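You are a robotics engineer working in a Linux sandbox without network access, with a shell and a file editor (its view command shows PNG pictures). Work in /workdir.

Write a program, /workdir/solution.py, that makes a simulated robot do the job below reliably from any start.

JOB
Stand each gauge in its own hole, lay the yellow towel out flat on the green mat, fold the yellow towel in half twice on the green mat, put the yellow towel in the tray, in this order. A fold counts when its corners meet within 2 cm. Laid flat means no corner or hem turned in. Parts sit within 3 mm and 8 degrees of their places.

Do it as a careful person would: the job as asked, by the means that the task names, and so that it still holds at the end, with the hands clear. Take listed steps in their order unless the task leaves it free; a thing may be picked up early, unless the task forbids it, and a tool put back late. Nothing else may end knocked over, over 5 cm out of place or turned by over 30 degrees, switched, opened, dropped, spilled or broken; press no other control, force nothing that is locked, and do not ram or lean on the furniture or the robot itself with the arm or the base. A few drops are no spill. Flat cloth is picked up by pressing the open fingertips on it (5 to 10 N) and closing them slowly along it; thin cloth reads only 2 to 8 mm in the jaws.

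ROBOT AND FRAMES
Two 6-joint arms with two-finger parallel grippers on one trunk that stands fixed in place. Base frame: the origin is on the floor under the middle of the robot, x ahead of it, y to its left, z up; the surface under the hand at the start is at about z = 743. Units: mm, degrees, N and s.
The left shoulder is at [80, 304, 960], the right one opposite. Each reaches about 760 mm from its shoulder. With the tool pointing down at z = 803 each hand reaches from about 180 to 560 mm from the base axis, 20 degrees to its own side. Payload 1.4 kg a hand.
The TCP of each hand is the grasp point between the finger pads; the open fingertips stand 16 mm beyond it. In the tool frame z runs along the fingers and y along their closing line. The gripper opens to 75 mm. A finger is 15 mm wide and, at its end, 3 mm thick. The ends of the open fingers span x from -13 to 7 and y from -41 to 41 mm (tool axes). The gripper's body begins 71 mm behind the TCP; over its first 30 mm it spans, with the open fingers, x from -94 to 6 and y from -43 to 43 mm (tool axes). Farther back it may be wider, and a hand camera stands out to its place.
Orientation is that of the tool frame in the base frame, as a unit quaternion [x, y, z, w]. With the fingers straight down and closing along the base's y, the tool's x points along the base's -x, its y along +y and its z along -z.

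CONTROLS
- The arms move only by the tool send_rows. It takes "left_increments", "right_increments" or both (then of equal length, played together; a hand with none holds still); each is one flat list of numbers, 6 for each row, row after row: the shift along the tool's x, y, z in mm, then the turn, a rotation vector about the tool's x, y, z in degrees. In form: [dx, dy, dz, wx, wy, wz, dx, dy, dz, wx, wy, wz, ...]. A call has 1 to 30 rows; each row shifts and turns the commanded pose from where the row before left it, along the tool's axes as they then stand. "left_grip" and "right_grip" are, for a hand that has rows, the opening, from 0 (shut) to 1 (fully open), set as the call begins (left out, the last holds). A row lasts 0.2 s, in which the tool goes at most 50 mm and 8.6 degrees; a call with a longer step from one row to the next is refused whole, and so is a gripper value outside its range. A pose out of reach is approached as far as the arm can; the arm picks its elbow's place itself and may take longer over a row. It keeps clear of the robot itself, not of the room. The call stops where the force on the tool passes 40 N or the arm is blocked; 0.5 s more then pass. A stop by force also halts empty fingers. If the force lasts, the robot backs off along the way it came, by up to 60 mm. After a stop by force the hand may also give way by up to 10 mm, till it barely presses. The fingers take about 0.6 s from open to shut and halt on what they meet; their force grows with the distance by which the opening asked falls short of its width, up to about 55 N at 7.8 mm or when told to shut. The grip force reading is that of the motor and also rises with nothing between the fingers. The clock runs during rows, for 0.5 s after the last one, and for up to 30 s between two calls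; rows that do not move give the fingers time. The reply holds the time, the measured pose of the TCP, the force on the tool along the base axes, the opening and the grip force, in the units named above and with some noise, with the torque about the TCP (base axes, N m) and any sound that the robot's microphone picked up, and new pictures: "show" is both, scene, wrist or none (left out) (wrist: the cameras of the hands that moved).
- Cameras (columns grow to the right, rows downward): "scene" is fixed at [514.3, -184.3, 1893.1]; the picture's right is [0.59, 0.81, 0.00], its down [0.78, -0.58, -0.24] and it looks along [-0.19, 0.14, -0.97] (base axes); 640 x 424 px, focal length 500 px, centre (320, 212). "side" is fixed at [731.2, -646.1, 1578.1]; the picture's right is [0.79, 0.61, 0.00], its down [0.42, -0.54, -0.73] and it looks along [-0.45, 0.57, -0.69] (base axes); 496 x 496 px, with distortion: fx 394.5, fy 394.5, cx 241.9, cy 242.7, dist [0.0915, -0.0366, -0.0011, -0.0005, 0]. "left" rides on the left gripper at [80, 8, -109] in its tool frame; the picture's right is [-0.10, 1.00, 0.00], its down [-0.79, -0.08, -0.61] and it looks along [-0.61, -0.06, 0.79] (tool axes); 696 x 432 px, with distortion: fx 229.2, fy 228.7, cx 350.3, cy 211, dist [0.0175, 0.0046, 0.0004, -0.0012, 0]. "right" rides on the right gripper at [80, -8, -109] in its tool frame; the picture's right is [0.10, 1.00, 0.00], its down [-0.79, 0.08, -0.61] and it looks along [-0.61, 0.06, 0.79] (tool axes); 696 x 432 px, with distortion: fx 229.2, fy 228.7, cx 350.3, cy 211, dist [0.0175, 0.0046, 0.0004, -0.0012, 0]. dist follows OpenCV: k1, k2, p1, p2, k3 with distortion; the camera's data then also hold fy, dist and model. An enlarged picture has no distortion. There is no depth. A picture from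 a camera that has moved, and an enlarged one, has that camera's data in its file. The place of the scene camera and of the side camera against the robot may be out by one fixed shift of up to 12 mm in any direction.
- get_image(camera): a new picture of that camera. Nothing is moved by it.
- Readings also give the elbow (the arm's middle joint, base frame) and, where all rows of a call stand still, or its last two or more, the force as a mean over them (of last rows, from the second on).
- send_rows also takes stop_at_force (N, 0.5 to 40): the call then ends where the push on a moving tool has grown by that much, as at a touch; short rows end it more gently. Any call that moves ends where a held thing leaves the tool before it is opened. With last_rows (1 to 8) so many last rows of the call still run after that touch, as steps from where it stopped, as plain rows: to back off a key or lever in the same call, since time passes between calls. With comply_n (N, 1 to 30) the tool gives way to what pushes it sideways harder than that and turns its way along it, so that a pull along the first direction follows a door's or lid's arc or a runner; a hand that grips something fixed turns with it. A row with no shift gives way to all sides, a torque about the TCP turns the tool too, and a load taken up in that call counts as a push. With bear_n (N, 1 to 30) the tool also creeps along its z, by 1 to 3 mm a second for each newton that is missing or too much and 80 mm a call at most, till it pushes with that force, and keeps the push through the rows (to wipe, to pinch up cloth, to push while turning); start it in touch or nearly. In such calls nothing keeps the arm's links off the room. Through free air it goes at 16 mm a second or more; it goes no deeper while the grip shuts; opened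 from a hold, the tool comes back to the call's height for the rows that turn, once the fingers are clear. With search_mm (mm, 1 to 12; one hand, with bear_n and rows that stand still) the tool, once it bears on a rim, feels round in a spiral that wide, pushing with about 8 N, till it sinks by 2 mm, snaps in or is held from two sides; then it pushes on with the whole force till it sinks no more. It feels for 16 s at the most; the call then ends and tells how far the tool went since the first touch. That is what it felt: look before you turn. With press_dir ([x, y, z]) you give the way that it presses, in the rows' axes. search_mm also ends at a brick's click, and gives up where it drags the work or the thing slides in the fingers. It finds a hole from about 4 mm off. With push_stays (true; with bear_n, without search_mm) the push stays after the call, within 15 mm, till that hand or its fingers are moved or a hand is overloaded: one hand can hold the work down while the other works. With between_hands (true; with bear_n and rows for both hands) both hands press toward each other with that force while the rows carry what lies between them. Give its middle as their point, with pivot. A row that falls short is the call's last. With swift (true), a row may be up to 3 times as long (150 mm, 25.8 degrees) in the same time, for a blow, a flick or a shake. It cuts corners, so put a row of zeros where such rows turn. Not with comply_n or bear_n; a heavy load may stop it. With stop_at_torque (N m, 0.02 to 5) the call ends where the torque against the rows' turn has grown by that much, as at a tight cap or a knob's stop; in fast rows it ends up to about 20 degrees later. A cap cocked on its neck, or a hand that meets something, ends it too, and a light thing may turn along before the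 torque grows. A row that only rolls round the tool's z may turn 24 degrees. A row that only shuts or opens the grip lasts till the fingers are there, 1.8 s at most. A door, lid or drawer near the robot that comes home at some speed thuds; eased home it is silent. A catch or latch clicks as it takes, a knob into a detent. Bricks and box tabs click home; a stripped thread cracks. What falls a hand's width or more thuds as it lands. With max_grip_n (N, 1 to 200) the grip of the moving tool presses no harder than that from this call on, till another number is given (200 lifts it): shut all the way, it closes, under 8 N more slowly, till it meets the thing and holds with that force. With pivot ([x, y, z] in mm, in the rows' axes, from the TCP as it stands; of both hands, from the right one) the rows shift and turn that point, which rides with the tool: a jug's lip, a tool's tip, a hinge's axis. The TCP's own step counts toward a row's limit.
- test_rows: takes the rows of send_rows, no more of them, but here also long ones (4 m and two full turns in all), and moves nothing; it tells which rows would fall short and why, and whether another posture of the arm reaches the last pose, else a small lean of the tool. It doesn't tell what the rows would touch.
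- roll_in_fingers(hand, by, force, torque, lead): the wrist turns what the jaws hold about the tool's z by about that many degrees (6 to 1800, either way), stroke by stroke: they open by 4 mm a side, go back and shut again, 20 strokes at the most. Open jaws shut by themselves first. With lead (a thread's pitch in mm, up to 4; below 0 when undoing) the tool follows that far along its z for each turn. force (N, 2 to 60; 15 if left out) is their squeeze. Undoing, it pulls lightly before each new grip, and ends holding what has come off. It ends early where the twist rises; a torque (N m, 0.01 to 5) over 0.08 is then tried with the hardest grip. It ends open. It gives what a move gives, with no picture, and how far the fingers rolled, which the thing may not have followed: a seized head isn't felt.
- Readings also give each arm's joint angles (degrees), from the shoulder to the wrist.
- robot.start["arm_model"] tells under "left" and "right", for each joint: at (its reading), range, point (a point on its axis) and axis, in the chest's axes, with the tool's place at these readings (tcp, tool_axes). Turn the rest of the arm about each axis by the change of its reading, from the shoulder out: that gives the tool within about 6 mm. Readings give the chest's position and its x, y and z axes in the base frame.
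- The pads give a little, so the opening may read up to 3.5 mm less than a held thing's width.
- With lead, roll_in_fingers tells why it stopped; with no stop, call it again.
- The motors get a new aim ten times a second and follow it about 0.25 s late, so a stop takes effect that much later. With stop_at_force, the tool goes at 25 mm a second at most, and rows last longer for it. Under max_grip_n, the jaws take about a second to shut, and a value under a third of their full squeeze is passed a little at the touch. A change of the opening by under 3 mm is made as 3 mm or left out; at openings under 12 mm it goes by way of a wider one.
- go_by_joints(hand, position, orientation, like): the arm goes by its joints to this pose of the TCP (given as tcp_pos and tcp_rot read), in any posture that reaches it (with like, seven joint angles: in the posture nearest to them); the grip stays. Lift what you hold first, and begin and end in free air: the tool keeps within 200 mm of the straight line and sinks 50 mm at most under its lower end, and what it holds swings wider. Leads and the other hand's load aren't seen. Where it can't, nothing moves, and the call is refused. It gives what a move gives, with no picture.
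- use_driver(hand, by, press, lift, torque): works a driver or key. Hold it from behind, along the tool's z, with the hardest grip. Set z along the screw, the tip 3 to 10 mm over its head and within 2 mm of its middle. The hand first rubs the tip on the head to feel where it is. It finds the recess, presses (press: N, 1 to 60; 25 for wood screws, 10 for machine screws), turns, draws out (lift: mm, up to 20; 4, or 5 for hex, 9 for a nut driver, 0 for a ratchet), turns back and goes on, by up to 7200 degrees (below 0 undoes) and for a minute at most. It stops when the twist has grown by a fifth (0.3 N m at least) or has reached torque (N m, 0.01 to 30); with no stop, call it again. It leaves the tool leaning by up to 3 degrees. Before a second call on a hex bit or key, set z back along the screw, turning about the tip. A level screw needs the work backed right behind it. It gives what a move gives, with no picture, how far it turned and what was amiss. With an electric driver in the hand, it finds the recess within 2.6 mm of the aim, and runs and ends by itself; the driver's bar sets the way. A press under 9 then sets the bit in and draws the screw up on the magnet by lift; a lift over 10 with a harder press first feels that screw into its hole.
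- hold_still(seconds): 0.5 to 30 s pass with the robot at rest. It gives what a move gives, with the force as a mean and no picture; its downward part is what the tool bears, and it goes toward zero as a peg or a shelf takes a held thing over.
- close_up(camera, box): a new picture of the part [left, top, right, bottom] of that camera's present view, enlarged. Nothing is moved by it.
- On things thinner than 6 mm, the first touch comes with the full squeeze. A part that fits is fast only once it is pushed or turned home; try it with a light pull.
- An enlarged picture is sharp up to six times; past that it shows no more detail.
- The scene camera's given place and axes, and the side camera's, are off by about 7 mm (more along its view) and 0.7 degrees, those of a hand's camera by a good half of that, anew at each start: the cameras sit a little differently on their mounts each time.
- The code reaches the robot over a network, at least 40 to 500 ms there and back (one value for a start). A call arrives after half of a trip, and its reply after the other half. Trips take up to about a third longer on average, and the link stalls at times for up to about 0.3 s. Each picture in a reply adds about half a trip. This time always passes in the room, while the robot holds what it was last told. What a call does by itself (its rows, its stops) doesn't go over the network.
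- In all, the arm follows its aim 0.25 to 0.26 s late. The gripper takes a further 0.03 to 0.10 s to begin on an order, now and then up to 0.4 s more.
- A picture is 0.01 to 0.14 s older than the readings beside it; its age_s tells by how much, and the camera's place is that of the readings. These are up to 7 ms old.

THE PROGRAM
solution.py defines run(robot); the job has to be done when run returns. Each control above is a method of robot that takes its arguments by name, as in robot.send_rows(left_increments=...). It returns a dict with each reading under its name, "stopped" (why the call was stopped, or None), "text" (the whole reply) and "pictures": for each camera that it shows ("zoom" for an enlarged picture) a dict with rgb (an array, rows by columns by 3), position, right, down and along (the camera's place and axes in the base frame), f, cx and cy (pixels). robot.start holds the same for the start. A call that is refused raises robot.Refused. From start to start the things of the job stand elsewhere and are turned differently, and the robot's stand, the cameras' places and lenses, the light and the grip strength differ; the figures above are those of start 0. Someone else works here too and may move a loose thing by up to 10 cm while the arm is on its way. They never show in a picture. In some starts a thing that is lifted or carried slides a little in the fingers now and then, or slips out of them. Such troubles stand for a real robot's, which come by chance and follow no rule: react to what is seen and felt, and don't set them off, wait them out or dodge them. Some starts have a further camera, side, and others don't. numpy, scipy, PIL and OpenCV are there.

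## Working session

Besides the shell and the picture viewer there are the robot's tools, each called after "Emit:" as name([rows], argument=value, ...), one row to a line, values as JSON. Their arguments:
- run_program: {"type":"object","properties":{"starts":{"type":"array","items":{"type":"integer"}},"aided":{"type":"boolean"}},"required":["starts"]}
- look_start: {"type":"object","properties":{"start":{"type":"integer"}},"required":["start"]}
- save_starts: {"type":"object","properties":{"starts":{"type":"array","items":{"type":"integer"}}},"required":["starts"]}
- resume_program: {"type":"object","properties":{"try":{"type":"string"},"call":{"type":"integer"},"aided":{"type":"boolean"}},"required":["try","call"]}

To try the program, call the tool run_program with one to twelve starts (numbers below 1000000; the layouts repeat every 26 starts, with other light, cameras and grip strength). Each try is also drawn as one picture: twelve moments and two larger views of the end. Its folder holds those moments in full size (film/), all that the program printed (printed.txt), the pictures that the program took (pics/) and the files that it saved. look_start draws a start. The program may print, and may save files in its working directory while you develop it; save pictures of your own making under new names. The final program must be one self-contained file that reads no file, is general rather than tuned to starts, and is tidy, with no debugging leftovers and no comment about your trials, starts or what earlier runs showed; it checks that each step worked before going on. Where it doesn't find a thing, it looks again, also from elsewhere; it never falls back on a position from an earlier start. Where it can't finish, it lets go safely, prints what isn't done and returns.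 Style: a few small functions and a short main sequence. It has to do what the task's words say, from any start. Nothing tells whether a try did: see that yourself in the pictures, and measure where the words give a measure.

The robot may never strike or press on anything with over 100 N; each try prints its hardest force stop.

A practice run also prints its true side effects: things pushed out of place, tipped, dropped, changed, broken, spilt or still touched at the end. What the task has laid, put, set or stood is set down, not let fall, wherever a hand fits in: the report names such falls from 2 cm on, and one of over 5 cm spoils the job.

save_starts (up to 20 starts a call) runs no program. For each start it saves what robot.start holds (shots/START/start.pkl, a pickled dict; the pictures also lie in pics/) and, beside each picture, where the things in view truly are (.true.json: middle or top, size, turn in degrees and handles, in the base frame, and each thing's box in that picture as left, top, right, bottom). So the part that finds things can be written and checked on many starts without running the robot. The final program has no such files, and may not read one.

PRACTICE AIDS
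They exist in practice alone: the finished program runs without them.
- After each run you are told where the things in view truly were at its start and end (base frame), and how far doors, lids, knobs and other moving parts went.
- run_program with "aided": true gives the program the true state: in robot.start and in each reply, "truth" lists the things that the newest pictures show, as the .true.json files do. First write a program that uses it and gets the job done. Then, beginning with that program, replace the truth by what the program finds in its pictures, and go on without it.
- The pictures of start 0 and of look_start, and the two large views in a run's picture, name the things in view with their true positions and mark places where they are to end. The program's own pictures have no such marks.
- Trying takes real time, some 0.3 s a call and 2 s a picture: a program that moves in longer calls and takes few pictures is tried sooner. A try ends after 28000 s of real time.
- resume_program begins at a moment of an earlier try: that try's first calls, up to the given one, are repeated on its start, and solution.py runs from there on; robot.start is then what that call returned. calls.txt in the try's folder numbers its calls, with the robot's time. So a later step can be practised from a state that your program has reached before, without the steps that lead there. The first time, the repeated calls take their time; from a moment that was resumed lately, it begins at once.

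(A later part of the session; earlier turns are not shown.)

View /workdir/v/a.png

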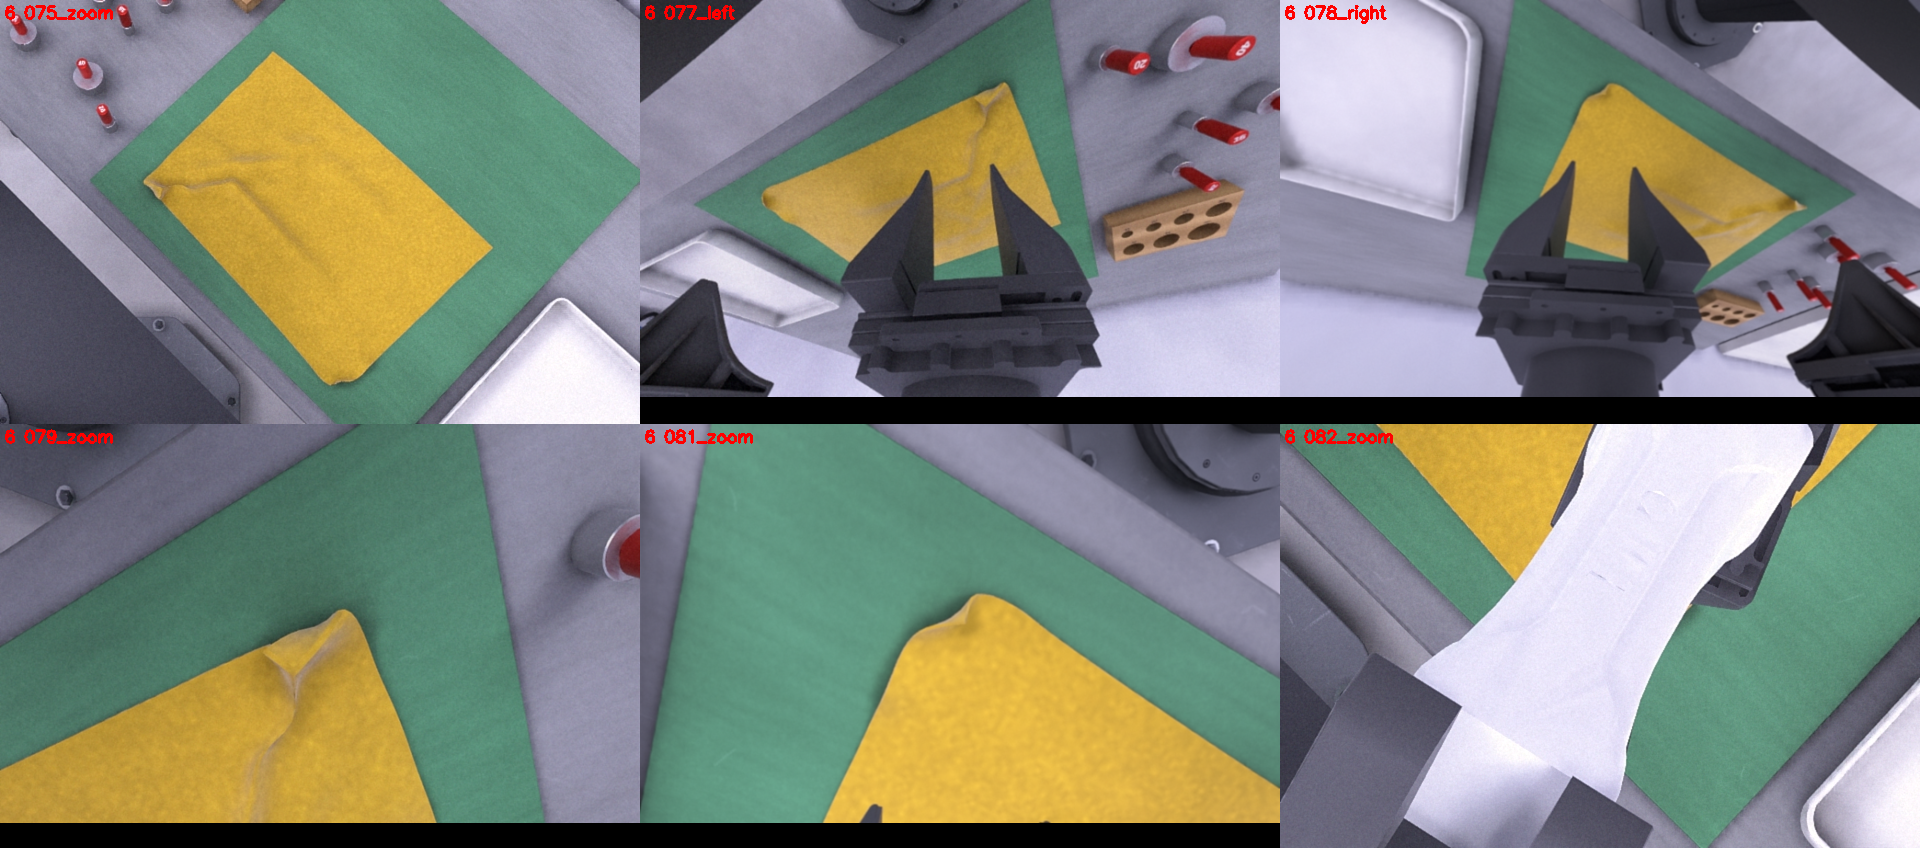

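```bash
cd /workdir && ls && wc -l src/* && cat src/a_core.py
```

```text
__pycache__
build.sh
cal.pkl
cam.py
kin.py
last.py
lib.py
mont.py
pics
poses.pkl
runs
shots
solution.py
src
start0
state
t1.py
t10.py
t11.py
t12.py
t2.py
t3.py
t4.py
t5.py
t6.py
t7.py
t8.py
t9.py
tab.py
v
  369 src/a_core.py
  129 src/b_calib.py
   68 src/dev.py
   25 src/x1.py
   56 src/x2.py
   18 src/x3.py
   55 src/x4.py
   31 src/x5.py
    7 src/x6.py
  758 total
import cv2
import numpy as np
from scipy import ndimage
from scipy.optimize import least_squares, linear_sum_assignment

TABLE_Z, MAT_Z, MAT_HALF = 740.0, 743.0, 260.0
UP = np.array([0.0, 0.0, 1.0])


class Failed(Exception):
    """A step could not be done."""


# ---------------------------------------------------------------- geometry

def rot(x=0.0, y=0.0, z=0.0):
    return cv2.Rodrigues(np.radians([x, y, z]).astype(float))[0]


def rotvec(R):
    """Rotation vector in degrees, exact for tiny turns too."""
    v = np.array([R[2, 1] - R[1, 2], R[0, 2] - R[2, 0], R[1, 0] - R[0, 1]]) / 2
    if np.trace(R) > 2.99:
        return np.degrees(v * (1 + v @ v / 6))
    return np.degrees(cv2.Rodrigues(R)[0].ravel())


def frame(p=(0, 0, 0), R=None):
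    T = np.eye(4)
    T[:3, 3] = p
    T[:3, :3] = np.eye(3) if R is None else R
    return T


def twist(x):
    return frame(x[:3], rot(*x[3:6]))


def flat(x, y, yaw, z=0.0):
    return frame((x, y, z), rot(z=yaw))


def inv(T):
    return frame(-T[:3, :3].T @ T[:3, 3], T[:3, :3].T)


def apply(T, points):
    return np.asarray(points, float) @ T[:3, :3].T + T[:3, 3]


def shifted(T, by):
    return frame(T[:3, 3] + by, T[:3, :3])


def blend(A, B, t):
    turn = rot(*(t * rotvec(A[:3, :3].T @ B[:3, :3])))
    return frame(A[:3, 3] + t * (B[:3, 3] - A[:3, 3]), A[:3, :3] @ turn)


def unit(v):
    return v / (np.linalg.norm(v, axis=-1, keepdims=True) + 1e-12)


def dist(a, b):
    return np.linalg.norm(np.subtract(a, b), axis=-1)


def heading(v):
    return np.degrees(np.arctan2(v[1], v[0]))


def toward(angle):
    return np.array([np.cos(np.radians(angle)), np.sin(np.radians(angle))])


def wrap(angle):
    return (angle + 180) % 360 - 180


def tool(p, yaw=0.0, tilt=0.0):
    """Tool pose with level jaws, the fingers leaning by tilt from straight down toward yaw."""
    return frame(p, rot(z=yaw) @ rot(y=-tilt) @ np.diag([-1.0, 1.0, -1.0]))


# ---------------------------------------------------------------- cameras

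class View:
    """A picture with the pose of its camera."""

    def __init__(self, pic):
        self.rgb = pic["rgb"]
        u, _, vt = np.linalg.svd(np.array([pic["right"], pic["down"], pic["along"]]).T)
        self.pose = self.read = frame(pic["position"], u @ vt)
        self.f = pic["f"]
        self.K = np.array([[self.f, 0, pic["cx"]], [0, pic.get("fy", self.f), pic["cy"]], [0, 0, 1.0]])
        self.dist = np.array(pic.get("dist", np.zeros(5)), float)

    @property
    def eye(self):
        return self.pose[:3, 3]

    def pixels(self, points, pose=None):
        p = apply(inv(self.pose if pose is None else pose), points)
        x, y = p[..., 0] / np.maximum(p[..., 2], 1), p[..., 1] / np.maximum(p[..., 2], 1)
        k1, k2, p1, p2, k3 = self.dist
        r = np.minimum(x * x + y * y, 6.0)
        g = 1 + r * (k1 + r * (k2 + r * k3))
        u, v = x * g + 2 * p1 * x * y + p2 * (r + 2 * x * x), y * g + p1 * (r + 2 * y * y) + 2 * p2 * x * y
        return np.stack([self.f * u + self.K[0, 2] - 0.5, self.K[1, 1] * v + self.K[1, 2] - 0.5], -1)

    def rays(self, pixels):
        """Unit rays in the camera's own axes."""
        n = cv2.undistortPoints(np.asarray(pixels, float).reshape(-1, 1, 2) + 0.5, self.K, self.dist).reshape(-1, 2)
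        return unit(np.c_[n, np.ones(len(n))])

    def on_level(self, pixels, z):
        d = self.rays(pixels) @ self.pose[:3, :3].T
        return self.eye + d * ((z - self.eye[2]) / np.minimum(d[:, 2], -1e-3))[:, None]

    def shows(self, pixels, margin=0):
        size = np.array(self.rgb.shape[1::-1])
        return ((pixels >= margin) & (pixels <= size - 1 - margin)).all(-1)

    def from_above(self, image, centre, half, z, step):
        """The image laid onto a level plane: columns along x, rows along y."""
        g = np.arange(-half, half, step)
        x, y = np.meshgrid(g + centre[0], g + centre[1])
        m = self.pixels(np.dstack([x, y, np.full_like(x, z)])).astype(np.float32)
        return cv2.remap(image, m[..., 0], m[..., 1], cv2.INTER_LINEAR)


def sample(image, pixels):
    return ndimage.map_coordinates(image, [pixels[..., 1], pixels[..., 0]], order=1, mode="nearest")


class Colours:
    """Masks of the things' colours in a picture."""

    def __init__(self, rgb, blur=0.8):
        r, g, b = cv2.GaussianBlur(rgb.astype(np.float32), (0, 0), blur).transpose(2, 0, 1)
        self.light = (r + g + b) / 3
        total = r + g + b + 15
        self.greenness, self.warmth = (g - (r + b) / 2) / total, (r - b) / total
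        self.redness, self.yellowness = (r - g) / total, (g - b) / total
        self.green = (self.greenness > 0.04) & (self.redness < -0.04)
        self.red = (self.redness > 0.22) & (self.yellowness < 0.08)
        self.yellow = (self.yellowness > 0.17) & (self.redness > 0)
        self.oak = (self.warmth > 0.06) & (self.yellowness > 0.015) & (self.redness > 0) & ~self.red & ~self.yellow


def blobs(mask, least):
    """The connected parts of a mask, the largest first."""
    _, labels, stats, _ = cv2.connectedComponentsWithStats(mask.astype(np.uint8))
    order = 1 + np.argsort(-stats[1:, cv2.CC_STAT_AREA])
    return [labels == i for i in order if stats[i, cv2.CC_STAT_AREA] >= least]


def outline(mask):
    contours, _ = cv2.findContours(mask.astype(np.uint8), cv2.RETR_EXTERNAL, cv2.CHAIN_APPROX_NONE)
    return max(contours, key=cv2.contourArea)[:, 0].astype(float)


def find_edges(field, pixels, normals, reach):
    """Where the field falls most steeply along each normal: the pixels, and by how much it falls."""
    s = np.arange(-reach - 1, reach + 1.01, 0.25)
    values = sample(field, pixels[:, None] + s[:, None] * normals[:, None])
    fall = values[:, :-8] - values[:, 8:]
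    near = np.abs(np.arange(fall.shape[1]) - fall.argmax(1)[:, None]) < 7
    weight = np.clip(fall - 0.6 * fall.max(1, keepdims=True), 0, None) * near
    return pixels + normals * (weight @ s[4:-4] / (weight.sum(1) + 1e-9))[:, None], fall.max(1)


# ---------------------------------------------------------------- arms

SHOULDER_OUT, UPPER_ARM, FOREARM, WRIST_DROP, ELBOW_STRAIGHT = 20.0, 264.0, 252.3, 74.0, 13.76
WRIST_IN_TOOL = np.array([-44.0, 0.0, -166.3])
JOINT_LOW = np.array([-140.0, -80.0, 20.0, -86.0, -86.0, -116.0])
JOINT_HIGH = np.array([140.0, 115.0, 170.0, 86.0, 86.0, 116.0])


class Arm:
    """Kinematics of one arm. Its errors: six joint offsets, a shift of its base, and the seat of its camera."""

    def __init__(self, name, start):
        self.name = name
        self.side = 1 if name == "left" else -1
        points = np.add(start["arm_model"][name]["point"], start["chest position"])
        self.base = np.r_[points[0, :2], points[1, 2]]
        self.errors, self.sag = np.zeros(15), np.zeros(6)
        self.lose_track()
        self.read(start)
        self.mount = inv(self.forward(self.q)) @ View(start["pictures"][name]).read

    def read(self, reply):
        *axis, w = reply[self.name + "_tcp_rot"]
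        turn = rot(*(unit(np.array(axis)) * 2 * np.degrees(np.arctan2(np.linalg.norm(axis), w))))
        self.q = self.solve(frame(reply[self.name + "_tcp_pos"], turn))
        self.width = reply[self.name + "_width"]

    def forward(self, q):
        a, b, c = np.radians([q[1], q[1] + q[2] - ELBOW_STRAIGHT, q[1] + q[2] + q[3] - 180])
        out = SHOULDER_OUT + UPPER_ARM * np.sin(a) + FOREARM * np.sin(b) - WRIST_DROP * np.sin(c)
        up = UPPER_ARM * np.cos(a) + FOREARM * np.cos(b) - WRIST_DROP * np.cos(c)
        R = rot(z=q[0]) @ rot(y=np.degrees(c)) @ rot(x=q[4]) @ rot(z=q[5]) @ np.diag([-1.0, 1.0, -1.0])
        return frame(self.base + np.r_[out * toward(q[0]), up] - R @ WRIST_IN_TOOL, R)

    def solve(self, T):
        wrist = apply(T, WRIST_IN_TOOL) - self.base
        M = rot(z=-heading(wrist)) @ T[:3, :3] @ np.diag([-1.0, 1.0, -1.0])
        pitch = np.arctan2(M[0, 2], M[2, 2])
        out = np.hypot(*wrist[:2]) - SHOULDER_OUT + WRIST_DROP * np.sin(pitch)
        up = wrist[2] + WRIST_DROP * np.cos(pitch)
        cosine = (out ** 2 + up ** 2 - UPPER_ARM ** 2 - FOREARM ** 2) / (2 * UPPER_ARM * FOREARM)
        bend = np.arccos(np.clip(cosine, -1, 1))
        lift = np.arctan2(out, up) - np.arctan2(FOREARM * np.sin(bend), UPPER_ARM + FOREARM * np.cos(bend))
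        q = np.degrees([0, lift, bend, pitch - lift - bend, -np.arcsin(np.clip(M[1, 2], -1, 1)),
                        np.arctan2(M[1, 0], M[1, 1])])
        return q + [heading(wrist), 0, ELBOW_STRAIGHT - 100 * max(cosine - 1, 0), 180 - ELBOW_STRAIGHT, 0, 0]

    def true_pose(self, q, errors):
        return shifted(self.forward(q + errors[:6]), errors[6:9])

    def true_camera(self, q, errors):
        return self.true_pose(q, errors) @ self.mount @ twist(errors[9:])

    @property
    def pose(self):
        return self.true_pose(self.q, self.errors)

    @property
    def at(self):
        return self.pose[:3, 3]

    def joints(self, T):
        return self.solve(shifted(T, -self.errors[6:9])) - self.errors[:6]

    def margin(self, *poses):
        """Degrees left to the nearest joint limit."""
        q = np.array([self.joints(T) for T in poses])
        return min((q - JOINT_LOW).min(), (JOINT_HIGH - q).min())

    def bearing(self, p):
        return heading(np.subtract(p[:2], self.base[:2]))

    def dead_band(self, q):
        """Degrees by which each joint trails its aim."""
        out = dist(apply(self.forward(q), WRIST_IN_TOOL)[:2], self.base[:2]) / 500
        return np.array([0.33, 0.45 + 1.3 * out, 0.8 + 0.45 * out, 1.3, 0.9, 0.75])

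    def aims(self, path):
        """Joint aims that make the joints follow the path in spite of their friction and sag."""
        lead = self.q + self.slack * self.dead_band(self.q)
        if self.command is None:
            self.command = lead
        if not self.pressing:
            self.sag = np.clip(self.command - lead, -3.5, 3.5)
        aims, last = [self.command], self.q
        for q in np.clip(path, JOINT_LOW, JOINT_HIGH):
            self.slack = np.clip(self.slack + (q - last) / 0.12, -1, 1)
            aims.append(q + self.slack * self.dead_band(q) + self.sag)
            last = q
        self.command = aims[-1]
        return aims

    def lose_track(self):
        """After a stop or a move by force the robot has set the aim itself."""
        self.slack, self.command, self.pressing = np.zeros(6), None, False


def steps_between(A, B, mm, degrees):
    return max(dist(A[:3, 3], B[:3, 3]) / mm, np.linalg.norm(rotvec(A[:3, :3].T @ B[:3, :3])) / degrees)


def row(A, B):
    step = inv(A) @ B
    return [float(v) for v in np.r_[step[:3, 3], rotvec(step[:3, :3])]]


class Rig:
    """The robot: two arms, their cameras and the fixed cameras."""

    def __init__(self, robot):
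        self.robot = robot
        self.left, self.right = self.arms = [Arm(name, robot.start) for name in ("left", "right")]
        self.plain = {name: View(pic) for name, pic in robot.start["pictures"].items()}
        self.fixed = {name: view.read for name, view in self.plain.items() if name in ("scene", "side")}
        self.mat = None

    def call(self, control, **arguments):
        reply = getattr(self.robot, control)(**arguments)
        for arm in self.arms:
            arm.read(reply)
        return reply

    def camera(self, name):
        arm = self.left if name == "left" else self.right
        return self.fixed[name] if name in self.fixed else arm.true_camera(arm.q, arm.errors)

    def look(self, camera, around=None, margin=8):
        """A picture; with points given, enlarged to the part that shows them."""
        if around is None:
            view = View(self.robot.get_image(camera=camera)["pictures"][camera])
        else:
            pixels = self.plain[camera].pixels(around, self.camera(camera))
            size = np.array(self.plain[camera].rgb.shape[1::-1])
            middle = np.clip((pixels.min(0) + pixels.max(0)) / 2, 0, size)
            half = np.maximum((pixels.max(0) - pixels.min(0)) / 2 + margin, size / 12)
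            box = np.r_[np.maximum(middle - half, 0), np.minimum(middle + half, size)]
            view = View(self.robot.close_up(camera=camera, box=[int(v) for v in box])["pictures"]["zoom"])
        for arm in self.arms:
            if arm.name == camera:
                arm.q = arm.solve(view.read @ inv(arm.mount))
        view.pose = self.camera(camera)
        return view

    def play(self, paths, grips=None, rest=2, pressing=False, **options):
        """Runs joint paths of equal length, one point a row. Returns why the robot stopped, or None."""
        aims = {arm: arm.aims(path) for arm, path in paths.items()}
        rows = {arm: [] for arm in paths}
        for k in range(len(next(iter(paths.values())))):
            ends = {arm: (arm.forward(q[k]), arm.forward(q[k + 1])) for arm, q in aims.items()}
            n = 1 + int(max(steps_between(A, B, 49, 8.4) for A, B in ends.values()))
            for arm, (A, B) in ends.items():
                rows[arm] += [row(blend(A, B, i / n), blend(A, B, (i + 1) / n)) for i in range(n)]
        for arm in paths:
            rows[arm] += [[0.0] * 6] * rest
            arm.pressing = pressing
        for arm, width in (grips or {}).items():
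            options[arm.name + "_grip"] = float(np.clip(width / 75, 0, 1))
        for k in range(0, len(next(iter(rows.values()))), 30):
            part = {arm.name + "_increments": sum(r[k:k + 30], []) for arm, r in rows.items()}
            stopped = self.call("send_rows", **part, **options)["stopped"]
            if stopped:
                for arm in paths:
                    arm.lose_track()
                return stopped
        return None

    def move(self, routes, speed=200.0, **options):
        """Takes each hand straight from pose to pose of its route, all in step."""
        paths, last = {arm: [] for arm in routes}, {arm: arm.pose for arm in routes}
        for k in range(len(next(iter(routes.values())))):
            n = 1 + int(max(steps_between(last[arm], r[k], speed / 5, speed / 28) for arm, r in routes.items()))
            for arm, route in routes.items():
                paths[arm] += [arm.joints(blend(last[arm], route[k], (i + 1) / n)) for i in range(n)]
                last[arm] = route[k]
        return self.play(paths, **options)

    def swing(self, goals, degrees=7.0, **options):
        """Takes the hands to their goals by turning each joint evenly."""
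        turns = {arm: arm.joints(T) - arm.q for arm, T in goals.items()}
        n = 1 + int(np.abs(list(turns.values())).max() / degrees)
        return self.play({arm: arm.q + np.outer(np.arange(1, n + 1) / n, turn) for arm, turn in turns.items()}, **options)

    def settle(self, goals, within=1.5, tries=3):
        """Takes out what is left of the hands' errors after a move."""
        for _ in range(tries):
            off = {arm: [T] for arm, T in goals.items() if steps_between(arm.pose, T, within, within * 0.7) > 1}
            if not off or self.move(off, 60, rest=1):
                return

    def grip(self, widths, rows=4, **options):
        """Sets the jaws while the hands stand still, or bear on something."""
        still = {arm.name + "_increments": [0.0] * 6 * rows for arm in widths}
        grips = {arm.name + "_grip": float(np.clip(w / 75, 0, 1)) for arm, w in widths.items() if w is not None}
        if "bear_n" in options:
            for arm in widths:
                arm.lose_track()
        return self.call("send_rows", **still, **grips, **options)
```

```bash
cd /workdir && cat src/b_calib.py src/dev.py src/x4.py src/x5.py; cat build.sh lib.py last.py cam.py
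```

```text
# ---------------------------------------------------------------- calibration

FINGERTIPS = np.array([[5.0, 39.8, 15.3], [5.0, -39.8, 15.3]])
USUAL_ERRORS = np.array([0.5, 0.5, 0.5, 2.5, 2, 2, 15, 15, 15, 3, 3, 4, 0.25, 0.25, 0.25])
STATIONS = ((400, 210, 960, -35, 15), (520, 160, 910, -35, 35), (440, 240, 930, -95, 5), (340, 170, 950, -75, 0),
            (300, 230, 980, 10, 0))


def mat_border(view):
    """Rays to the points where the mat's green meets the bare table."""
    c = Colours(view.rgb)
    parts = blobs(c.green, 400)
    if not parts:
        return np.zeros((0, 3))
    green = np.any(parts, axis=0)
    smooth = cv2.GaussianBlur(green.astype(np.float32), (0, 0), 2.5)
    points = np.argwhere(green & ~ndimage.binary_erosion(green))[::3, ::-1].astype(float)
    normals = -unit(np.stack([sample(g, points) for g in np.gradient(smooth)[::-1]], -1))
    points, _ = find_edges(c.greenness, points, normals, 2)
    beyond = points + 5 * normals
    bare = (sample(c.light, beyond) > 0.9 * sample(c.light, points - 5 * normals)) & (sample(c.warmth, beyond) < 0.04)
    return view.rays(points[bare & view.shows(beyond, 3)])


def border_errors(rays, camera, mat):
    """By what angle, in thousandths, each ray passes the edge of the mat nearest to it."""
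    T = inv(flat(*mat)) @ camera
    eye, rays = T[:3, 3], rays @ T[:3, :3].T
    hits = eye + rays * ((MAT_Z - eye[2]) / np.minimum(rays[:, 2], -1e-3))[:, None]
    out = np.eye(3)[np.abs(hits[:, :2]).argmax(1)] * np.sign(hits)
    edge = out * MAT_HALF + np.where(out @ eye > MAT_HALF, TABLE_Z, MAT_Z)[:, None] * UP
    return 1000 * (unit(np.cross(edge - eye, np.cross(UP, out))) * rays).sum(1)


def robust_fit(errors, x, scales):
    for scale in scales:
        x = least_squares(errors, x, loss="cauchy", f_scale=scale, max_nfev=15).x
    return x


def rough_mat(view):
    parts = blobs(Colours(view.rgb).green, 300)
    if not parts:
        raise Failed("the green mat is not in view")
    points = np.vstack([view.on_level(outline(part), MAT_Z)[:, :2] for part in parts])
    points = points[dist(points, np.median(points, axis=0)) < 3 * MAT_HALF]
    (x, y), _, angle = cv2.minAreaRect(points.astype(np.float32))
    return np.array([x, y, (angle + 45) % 90 - 45])


def camera_over_mat(view, mat):
    """The camera's pose in the mat's frame, from the mat's edges, and the weights of its six parts."""
    rays = mat_border(view)

    def errors(x):
        return np.r_[border_errors(rays, view.pose @ twist(x), mat), x[:3] / 30, x[3:] / 6]

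    fit = least_squares(errors, robust_fit(errors, np.zeros(6), (100, 30, 8)), loss="cauchy", f_scale=1.5)
    spread = 2 * np.linalg.inv(fit.jac.T @ fit.jac) + np.diag([1, 1, 1, 0.04, 0.04, 0.04])
    sound = len(rays) > 60 and np.mean(np.abs(fit.fun) < 3) > 0.8
    return inv(flat(*mat)) @ view.pose @ twist(fit.x), np.linalg.cholesky(np.linalg.inv(spread)).T * sound


def fingertip_pixels(views, mount):
    """The ends of the open fingers: they alone stay dark in all the pictures of a hand's camera."""
    light = np.max([Colours(view.rgb, 0.5).light for view in views], axis=0)
    tips = []
    for u, v in views[0].pixels(FINGERTIPS, mount).astype(int):
        patch = cv2.resize(light[v - 24:v + 30, u - 22:u + 22], None, fx=4, fy=4, interpolation=cv2.INTER_CUBIC)
        dark = patch < (np.percentile(patch, 5) + np.percentile(patch[:100], 12)) / 2
        points = np.argwhere(blobs(dark, 1)[0])[:, ::-1]
        top = points[:, 1].min()
        tips.append((np.array([points[points[:, 1] < top + 8, 0].mean(), top]) - 1.5) / 4 + [u - 22, v - 24])
    return np.array(tips)


def fit_arms(arms, views, mat):
    """The errors of both arms and the place of the mat that best explain what the hand cameras saw."""
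    seen = {arm: [(arm.solve(v.read @ inv(arm.mount)), *camera_over_mat(v, mat)) for v in views[arm]] for arm in arms}
    tips = {arm: fingertip_pixels(views[arm], arm.mount) for arm in arms}

    def arm_errors(arm, x, mat):
        each = []
        for q, pose, weights in seen[arm]:
            off = inv(flat(*mat) @ pose) @ arm.true_camera(q, x)
            each.append(weights @ np.r_[off[:3, 3], rotvec(off[:3, :3])])
        fingers = views[arm][0].pixels(FINGERTIPS, arm.mount @ twist(x[9:])) - tips[arm]
        ahead = tool(np.r_[arm.base[:2] + [330, 0], 850])
        drift = arm.true_pose(arm.solve(ahead), x)[:3, 3] - ahead[:3, 3]
        return np.r_[np.concatenate(each), fingers.ravel() / 0.4, drift / 5, x / USUAL_ERRORS]

    def errors(x):
        return np.concatenate([arm_errors(arm, x[15 * k:15 * k + 15], x[30:]) for k, arm in enumerate(arms)])

    x = robust_fit(errors, np.r_[np.zeros(30), mat], (50, 2))
    DEBUG('calib', x[30:], np.sqrt(np.mean(errors(x) ** 2)), *[sum(w.any() for _, _, w in seen[a]) for a in arms])
    if min(sum(weights.any() for _, _, weights in seen[arm]) for arm in arms) < 3:
        raise Failed("the hand cameras can't make out the edges of the mat")
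    return x[:30].reshape(2, 15), x[30:]


def calibrate(rig):
    """Finds the mat, and from views of its edges how the arms and cameras truly stand."""
    mat = rough_mat(rig.plain["scene"])
    views = {arm: [] for arm in rig.arms}
    for x, y, z, yaw, tilt in STATIONS:
        rig.swing({arm: tool((x, mat[1] + arm.side * y, z), arm.side * yaw, tilt) for arm in rig.arms},
                  rest=4, grips=dict.fromkeys(rig.arms, 75))
        for arm in rig.arms:
            views[arm].append(rig.look(arm.name))
    (rig.left.errors, rig.right.errors), rig.mat = fit_arms(rig.arms, views, mat)
    rig.swing({arm: parked(arm) for arm in rig.arms})
    for camera in rig.fixed:
        view = rig.look(camera)
        rays = mat_border(view)

        def errors(x):
            return np.r_[border_errors(rays, view.read @ twist(x), rig.mat), x[:3] / 8, x[3:] / 0.6]

        x = robust_fit(errors, np.zeros(6), (40, 10, 2))
        rig.fixed[camera] = view.read @ twist(x)
        if np.median(np.abs(errors(x))) > 0.5: DEBUG(camera, x, np.median(np.abs(errors(x))), len(rays))


def parked(arm):
    """A pose that leaves the table free to be seen."""
    return tool((170, arm.side * 540, 1000), arm.side * 65, 5)


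import pickle, time
np.set_printoptions(precision=1, suppress=True, linewidth=200)
LOG = []
NOW = {}
def DEBUG(*a):
    print('[%s]' % NOW.get('t'), *[round(float(x), 2) if isinstance(x, (float, np.floating)) else x for x in a], flush=True)
class Spy:
    def __init__(s, robot):
        s.r = robot; s.start = robot.start; s.Refused = robot.Refused; s.n = 0; s.t0 = time.time()
        NOW['truth'] = {t['name']: t for t in robot.start.get('truth') or []}
    def __getattr__(s, name):
        def f(**k):
            r = getattr(s.r, name)(**k); s.n += 1
            if 'time' in r: NOW['reply'] = r
            NOW['t'] = '%d %.0fs' % (s.n, NOW.get('reply', {}).get('time', 0))
            NOW['truth'].update({t['name']: t for t in r.get('truth') or []})
            if r.get('stopped'): DEBUG('STOPPED', r['stopped'])
            for key in r:
                if 'sound' in key or 'heard' in key or 'short' in key: DEBUG('NOTE', key, r[key])
            return r
        return f
def KEEP(tag, *things):
    LOG.append((tag, NOW.get('t'), things, dict(NOW.get('truth', {}))))
def DUMP():
    def plain(o):
        if isinstance(o, View):
            d = dict(o.__dict__); d['rgb'] = cv2.imencode('.jpg', o.rgb, [cv2.IMWRITE_JPEG_QUALITY, 97, cv2.IMWRITE_JPEG_SAMPLING_FACTOR, cv2.IMWRITE_JPEG_SAMPLING_FACTOR_444])[1]; d['_view'] = 1; return d
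        if isinstance(o, (tuple, list)): return [plain(x) for x in o]
        return o
    pickle.dump(plain(LOG), open('log.pkl', 'wb'))
def LOAD(run):
    def back(o):
        if isinstance(o, dict) and '_view' in o:
            v = View.__new__(View); v.__dict__.update(o); v.rgb = cv2.imdecode(o['rgb'], 1); return v
        if isinstance(o, list): return [back(x) for x in o]
        return o
    return back(pickle.load(open(run + '/log.pkl', 'rb')))
def run(robot):
    spy = Spy(robot)
    try: main(spy)
    finally:
        DUMP(); print('real', round(time.time() - spy.t0), 'cpu', round(time.process_time()))
def START():
    import os, re
    return int(re.search(r'start(\d+)', os.getcwd()).group(1))
def RIG(robot):
    """a calibrated rig, from the saved state when resuming"""
    import os
    f = '/workdir/state/%d.pkl' % START()
    if robot.start['time'] > 0.5 and os.path.exists(f):
        rig = pickle.load(open(f, 'rb'))
        R = Rig.__new__(Rig); R.robot = robot
        def view(d): v = View.__new__(View); v.__dict__.update(d); return v
        def arm(d): a = Arm.__new__(Arm); a.__dict__.update(d); a.lose_track(); a.read(robot.start); return a
        R.__dict__.update(rig['rest']); R.plain = {k: view(d) for k, d in rig['plain'].items()}
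        R.left, R.right = R.arms = [arm(d) for d in rig['arms']]
        return R
    if robot.start['time'] > 0.5:
        now = robot.start; robot.start = pickle.load(open('/workdir/shots/%d/start.pkl' % START(), 'rb'))
        R = Rig(robot); [a.read(now) for a in R.arms]
    else: R = Rig(robot)
    calibrate(R); SAVE(R)
    return R
def SAVE(R):
    rest = {k: v for k, v in R.__dict__.items() if k not in ('robot', 'left', 'right', 'arms', 'plain')}
    pickle.dump(dict(rest=rest, plain={k: v.__dict__ for k, v in R.plain.items()}, arms=[a.__dict__ for a in R.arms]), open('/workdir/state/%d.pkl' % START(), 'wb'))


TIP = np.array([3.0, 0.0, 16.0])


def tip_pose(p, yaw, tilt):
    return tool(p, yaw, tilt) @ frame(-TIP)


def towel(rig):
    rig.look('scene')
    t = NOW['truth']['yellow towel']
    DEBUG('towel', np.array(t['own_corners']).astype(int).tolist(), t['lies_open'])
    return np.array(t['own_corners']), t


def best_pose(arm, p, yaws, tilts=(0, 5, 10, 15, 20, 25, 30, 35, 40, 50, 60, 70, 80)):
    for tilt in tilts:
        c = [(-abs(wrap(y - arm.bearing(p))), y) for y in yaws if arm.margin(tip_pose(p, y, tilt), tip_pose(p + UP * 60, y, tilt)) > 8]
        if c: return tip_pose(p, max(c)[1], tilt)
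    raise Failed('reach')


def pinch(rig, poses, opening=36, depth=12):
    rig.swing({a: shifted(T, UP * 90) for a, T in poses.items()}, grips=dict.fromkeys(poses, opening))
    rig.move({a: [shifted(T, UP * 40)] for a, T in poses.items()}, 100)
    rig.move({a: [shifted(T, UP * 12)] for a, T in poses.items()}, 60)
    rig.move({a: [shifted(T, UP * -depth)] for a, T in poses.items()}, 40, pressing=True)
    for a in poses:
        DEBUG('pressed', apply(a.pose, TIP) - apply(poses[a], TIP), rotvec(poses[a][:3, :3].T @ a.pose[:3, :3]), NOW['reply'][a.name + '_wrist_force'])
    r = rig.grip(dict.fromkeys(poses, 0), 10, max_grip_n=45)
    for a in poses:
        DEBUG('shut', apply(a.pose, TIP) - apply(poses[a], TIP), r[a.name + '_wrist_force'], a.width, r[a.name + '_grasp_force'])
        rig.look(a.name)
    rig.move({a: [shifted(a.pose, UP * 40)] for a in poses}, 80)
    DEBUG('up', [(apply(a.pose, TIP), a.width) for a in poses])


def hold(arm, p):
    p = np.array(p, float)
    return best_pose(arm, p, [arm.bearing(p)], range(10, 100, 5))


def lay(rig, ends, lift, x0):
    """ends: {arm: final tip point}"""
    rig.move({a: [hold(a, (x0, p[1], lift))] for a, p in ends.items()}, 150, rest=6)
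    towel(rig)
    route = {a: [hold(a, (x0 + (p[0] - x0) * t, p[1], lift + (p[2] - lift) * min(1, t * 1.15))) for t in np.linspace(0.1, 1, 10)] for a, p in ends.items()}
    rig.move(route, 120)
    rig.settle({a: r[-1] for a, r in route.items()})
    rig.grip(dict.fromkeys(ends, 40))
    rig.move({a: [shifted(a.pose, UP * 80)] for a in ends}, 100)
    rig.swing({a: parked(a) for a in ends})


def edge_pose(arm, corner, inward, inset=16, spread=(0, 20, -20, 40, -40)):
    best = None
    for da in spread:
        a = inward + da
        try: T = best_pose(arm, np.r_[corner[:2] + inset * toward(inward), 744], [a + 90, a - 90], (0, 5, 10, 15, 20, 25, 30, 35, 40))
        except Failed: continue
        cost = np.degrees(np.arccos(-T[2, 2])) + abs(da) * 0.4
        if best is None or cost < best[0]: best = cost, T, da
    DEBUG('pose', best[0], best[2])
    return best[1]


def main(robot):
    rig = RIG(robot); L, R = rig.arms
    mx, my, _ = rig.mat; near = mx - 260; cy = np.clip(0, my - 30, my + 30)
    C, t = towel(rig)
    ctr = np.array(t['centre'])
    pinch(rig, {R: edge_pose(R, C[3], heading(ctr - C[3]))}, 44)
    if R.width < 1: return
    rig.move({R: [hold(R, (near + 150, cy - 50, 950)), hold(R, (near + 150, my + 200, 1210))]}, 150, rest=4)
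    rig.move({R: [hold(R, (near + 150 - 40 * t, my + 200 - 430 * t, 1210 - 330 * t)) for t in np.linspace(0.1, 1, 10)]}, 150, rest=4)
    C, t = towel(rig)
    rig.swing({L: tool((near + 60, my + 200, 930), -80, 0)}); rig.look('left')
    pinch(rig, {L: edge_pose(L, C[0], heading(unit(C[3] - C[0]) + unit(C[1] - C[0])))}, 44)
    if L.width < 1: return
    for half in (140, 160, 170, 180, 190):
        rig.move({a: [hold(a, (near + 260, cy + a.side * half, 1030))] for a in rig.arms}, 150, rest=3)
        DEBUG(half, dist(apply(L.pose, TIP), apply(R.pose, TIP)), [NOW['reply'][a.name + '_wrist_force'] for a in rig.arms], L.width, R.width)
    lay(rig, {L: (near + 50, cy + 175, 752), R: (near + 50, cy - 175, 752)}, 1020, near + 330)
    C, t = towel(rig)
    DEBUG([int(dist(C[i], C[j])) for i, j in ((0, 1), (1, 2), (2, 3), (3, 0), (0, 2), (1, 3))])
#!/bin/bash
cd /workdir/src; cat "$@" > ../solution.py; python3 -m py_compile ../solution.py
import sys, glob, pickle, json
def use(*files):
    g = sys.modules['__main__'].__dict__
    for f in files: exec(compile(open('/workdir/src/' + f).read(), f, 'exec'), g)
import sys, glob, cv2
from mont import mont
# last.py out cols width pattern n_skip run...
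out,cols,w,pat,sl=sys.argv[1],int(sys.argv[2]),int(sys.argv[3]),sys.argv[4],sys.argv[5]
import re
fs=[]
for r in sys.argv[6:]:
    f=[x for x in sorted(glob.glob(f'runs/{r}/pics/*.png')) if re.search(pat,x.split('/')[-1])]
    fs+=eval('f['+sl+']')
cv2.imwrite(out,mont([cv2.imread(f) for f in fs],cols,w,[f.split('/')[1][9:]+' '+f.split('/')[-1][:-4] for f in fs]))
import numpy as np, cv2, json, glob, pickle
def loadpic(f):
    d=json.load(open(f[:-4]+'.json')); d={k:(np.array(v) if isinstance(v,list) else v) for k,v in d.items()}
    d['rgb']=cv2.imread(f)[:,:,::-1].copy(); return d
def KR(c):
    K=np.array([[c['f'],0,c['cx']],[0,c.get('fy',c['f']),c['cy']],[0,0,1.]])
    return K,np.array([c['right'],c['down'],c['along']]),np.array(c.get('dist',np.zeros(5)),float)
def proj(c,P):
    K,R,D=KR(c); P=np.asarray(P,float); X=(P.reshape(-1,3)-c['position'])@R.T
    x=X[:,0]/X[:,2];y=X[:,1]/X[:,2];r=x*x+y*y;g=1+D[0]*r+D[1]*r*r+D[4]*r**3
    u=x*g+2*D[2]*x*y+D[3]*(r+2*x*x);v=y*g+D[2]*(r+2*y*y)+2*D[3]*x*y
    return np.stack([K[0,0]*u+K[0,2],K[1,1]*v+K[1,2]],-1).reshape(P.shape[:-1]+(2,))
def back(c,uv,z):
    K,R,D=KR(c);uv=np.asarray(uv,float)
    n=cv2.undistortPoints(uv.reshape(-1,1,2),K,D).reshape(-1,2)
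    d=np.c_[n,np.ones(len(n))]@R
    return (c['position']+d*((z-c['position'][2])/d[:,2])[:,None]).reshape(uv.shape[:-1]+(3,))
def ortho(c,ctr,half,z,s=2,yaw=0):
    g=np.arange(-half,half,1/s);a=np.radians(yaw)
    U,V=np.meshgrid(g,-g)
    P=np.stack([ctr[0]+U*np.cos(a)-V*np.sin(a),ctr[1]+U*np.sin(a)+V*np.cos(a),U*0+z],-1)
    m=proj(c,P).astype(np.float32)
    return cv2.remap(c['rgb'],m[...,0],m[...,1],cv2.INTER_CUBIC)
def truth(i):
    T={}
    for f in glob.glob(f'shots/{i}/pics/*.true.json'):
        for t in json.load(open(f))['things']: T[t['name']]=t
    return T
```

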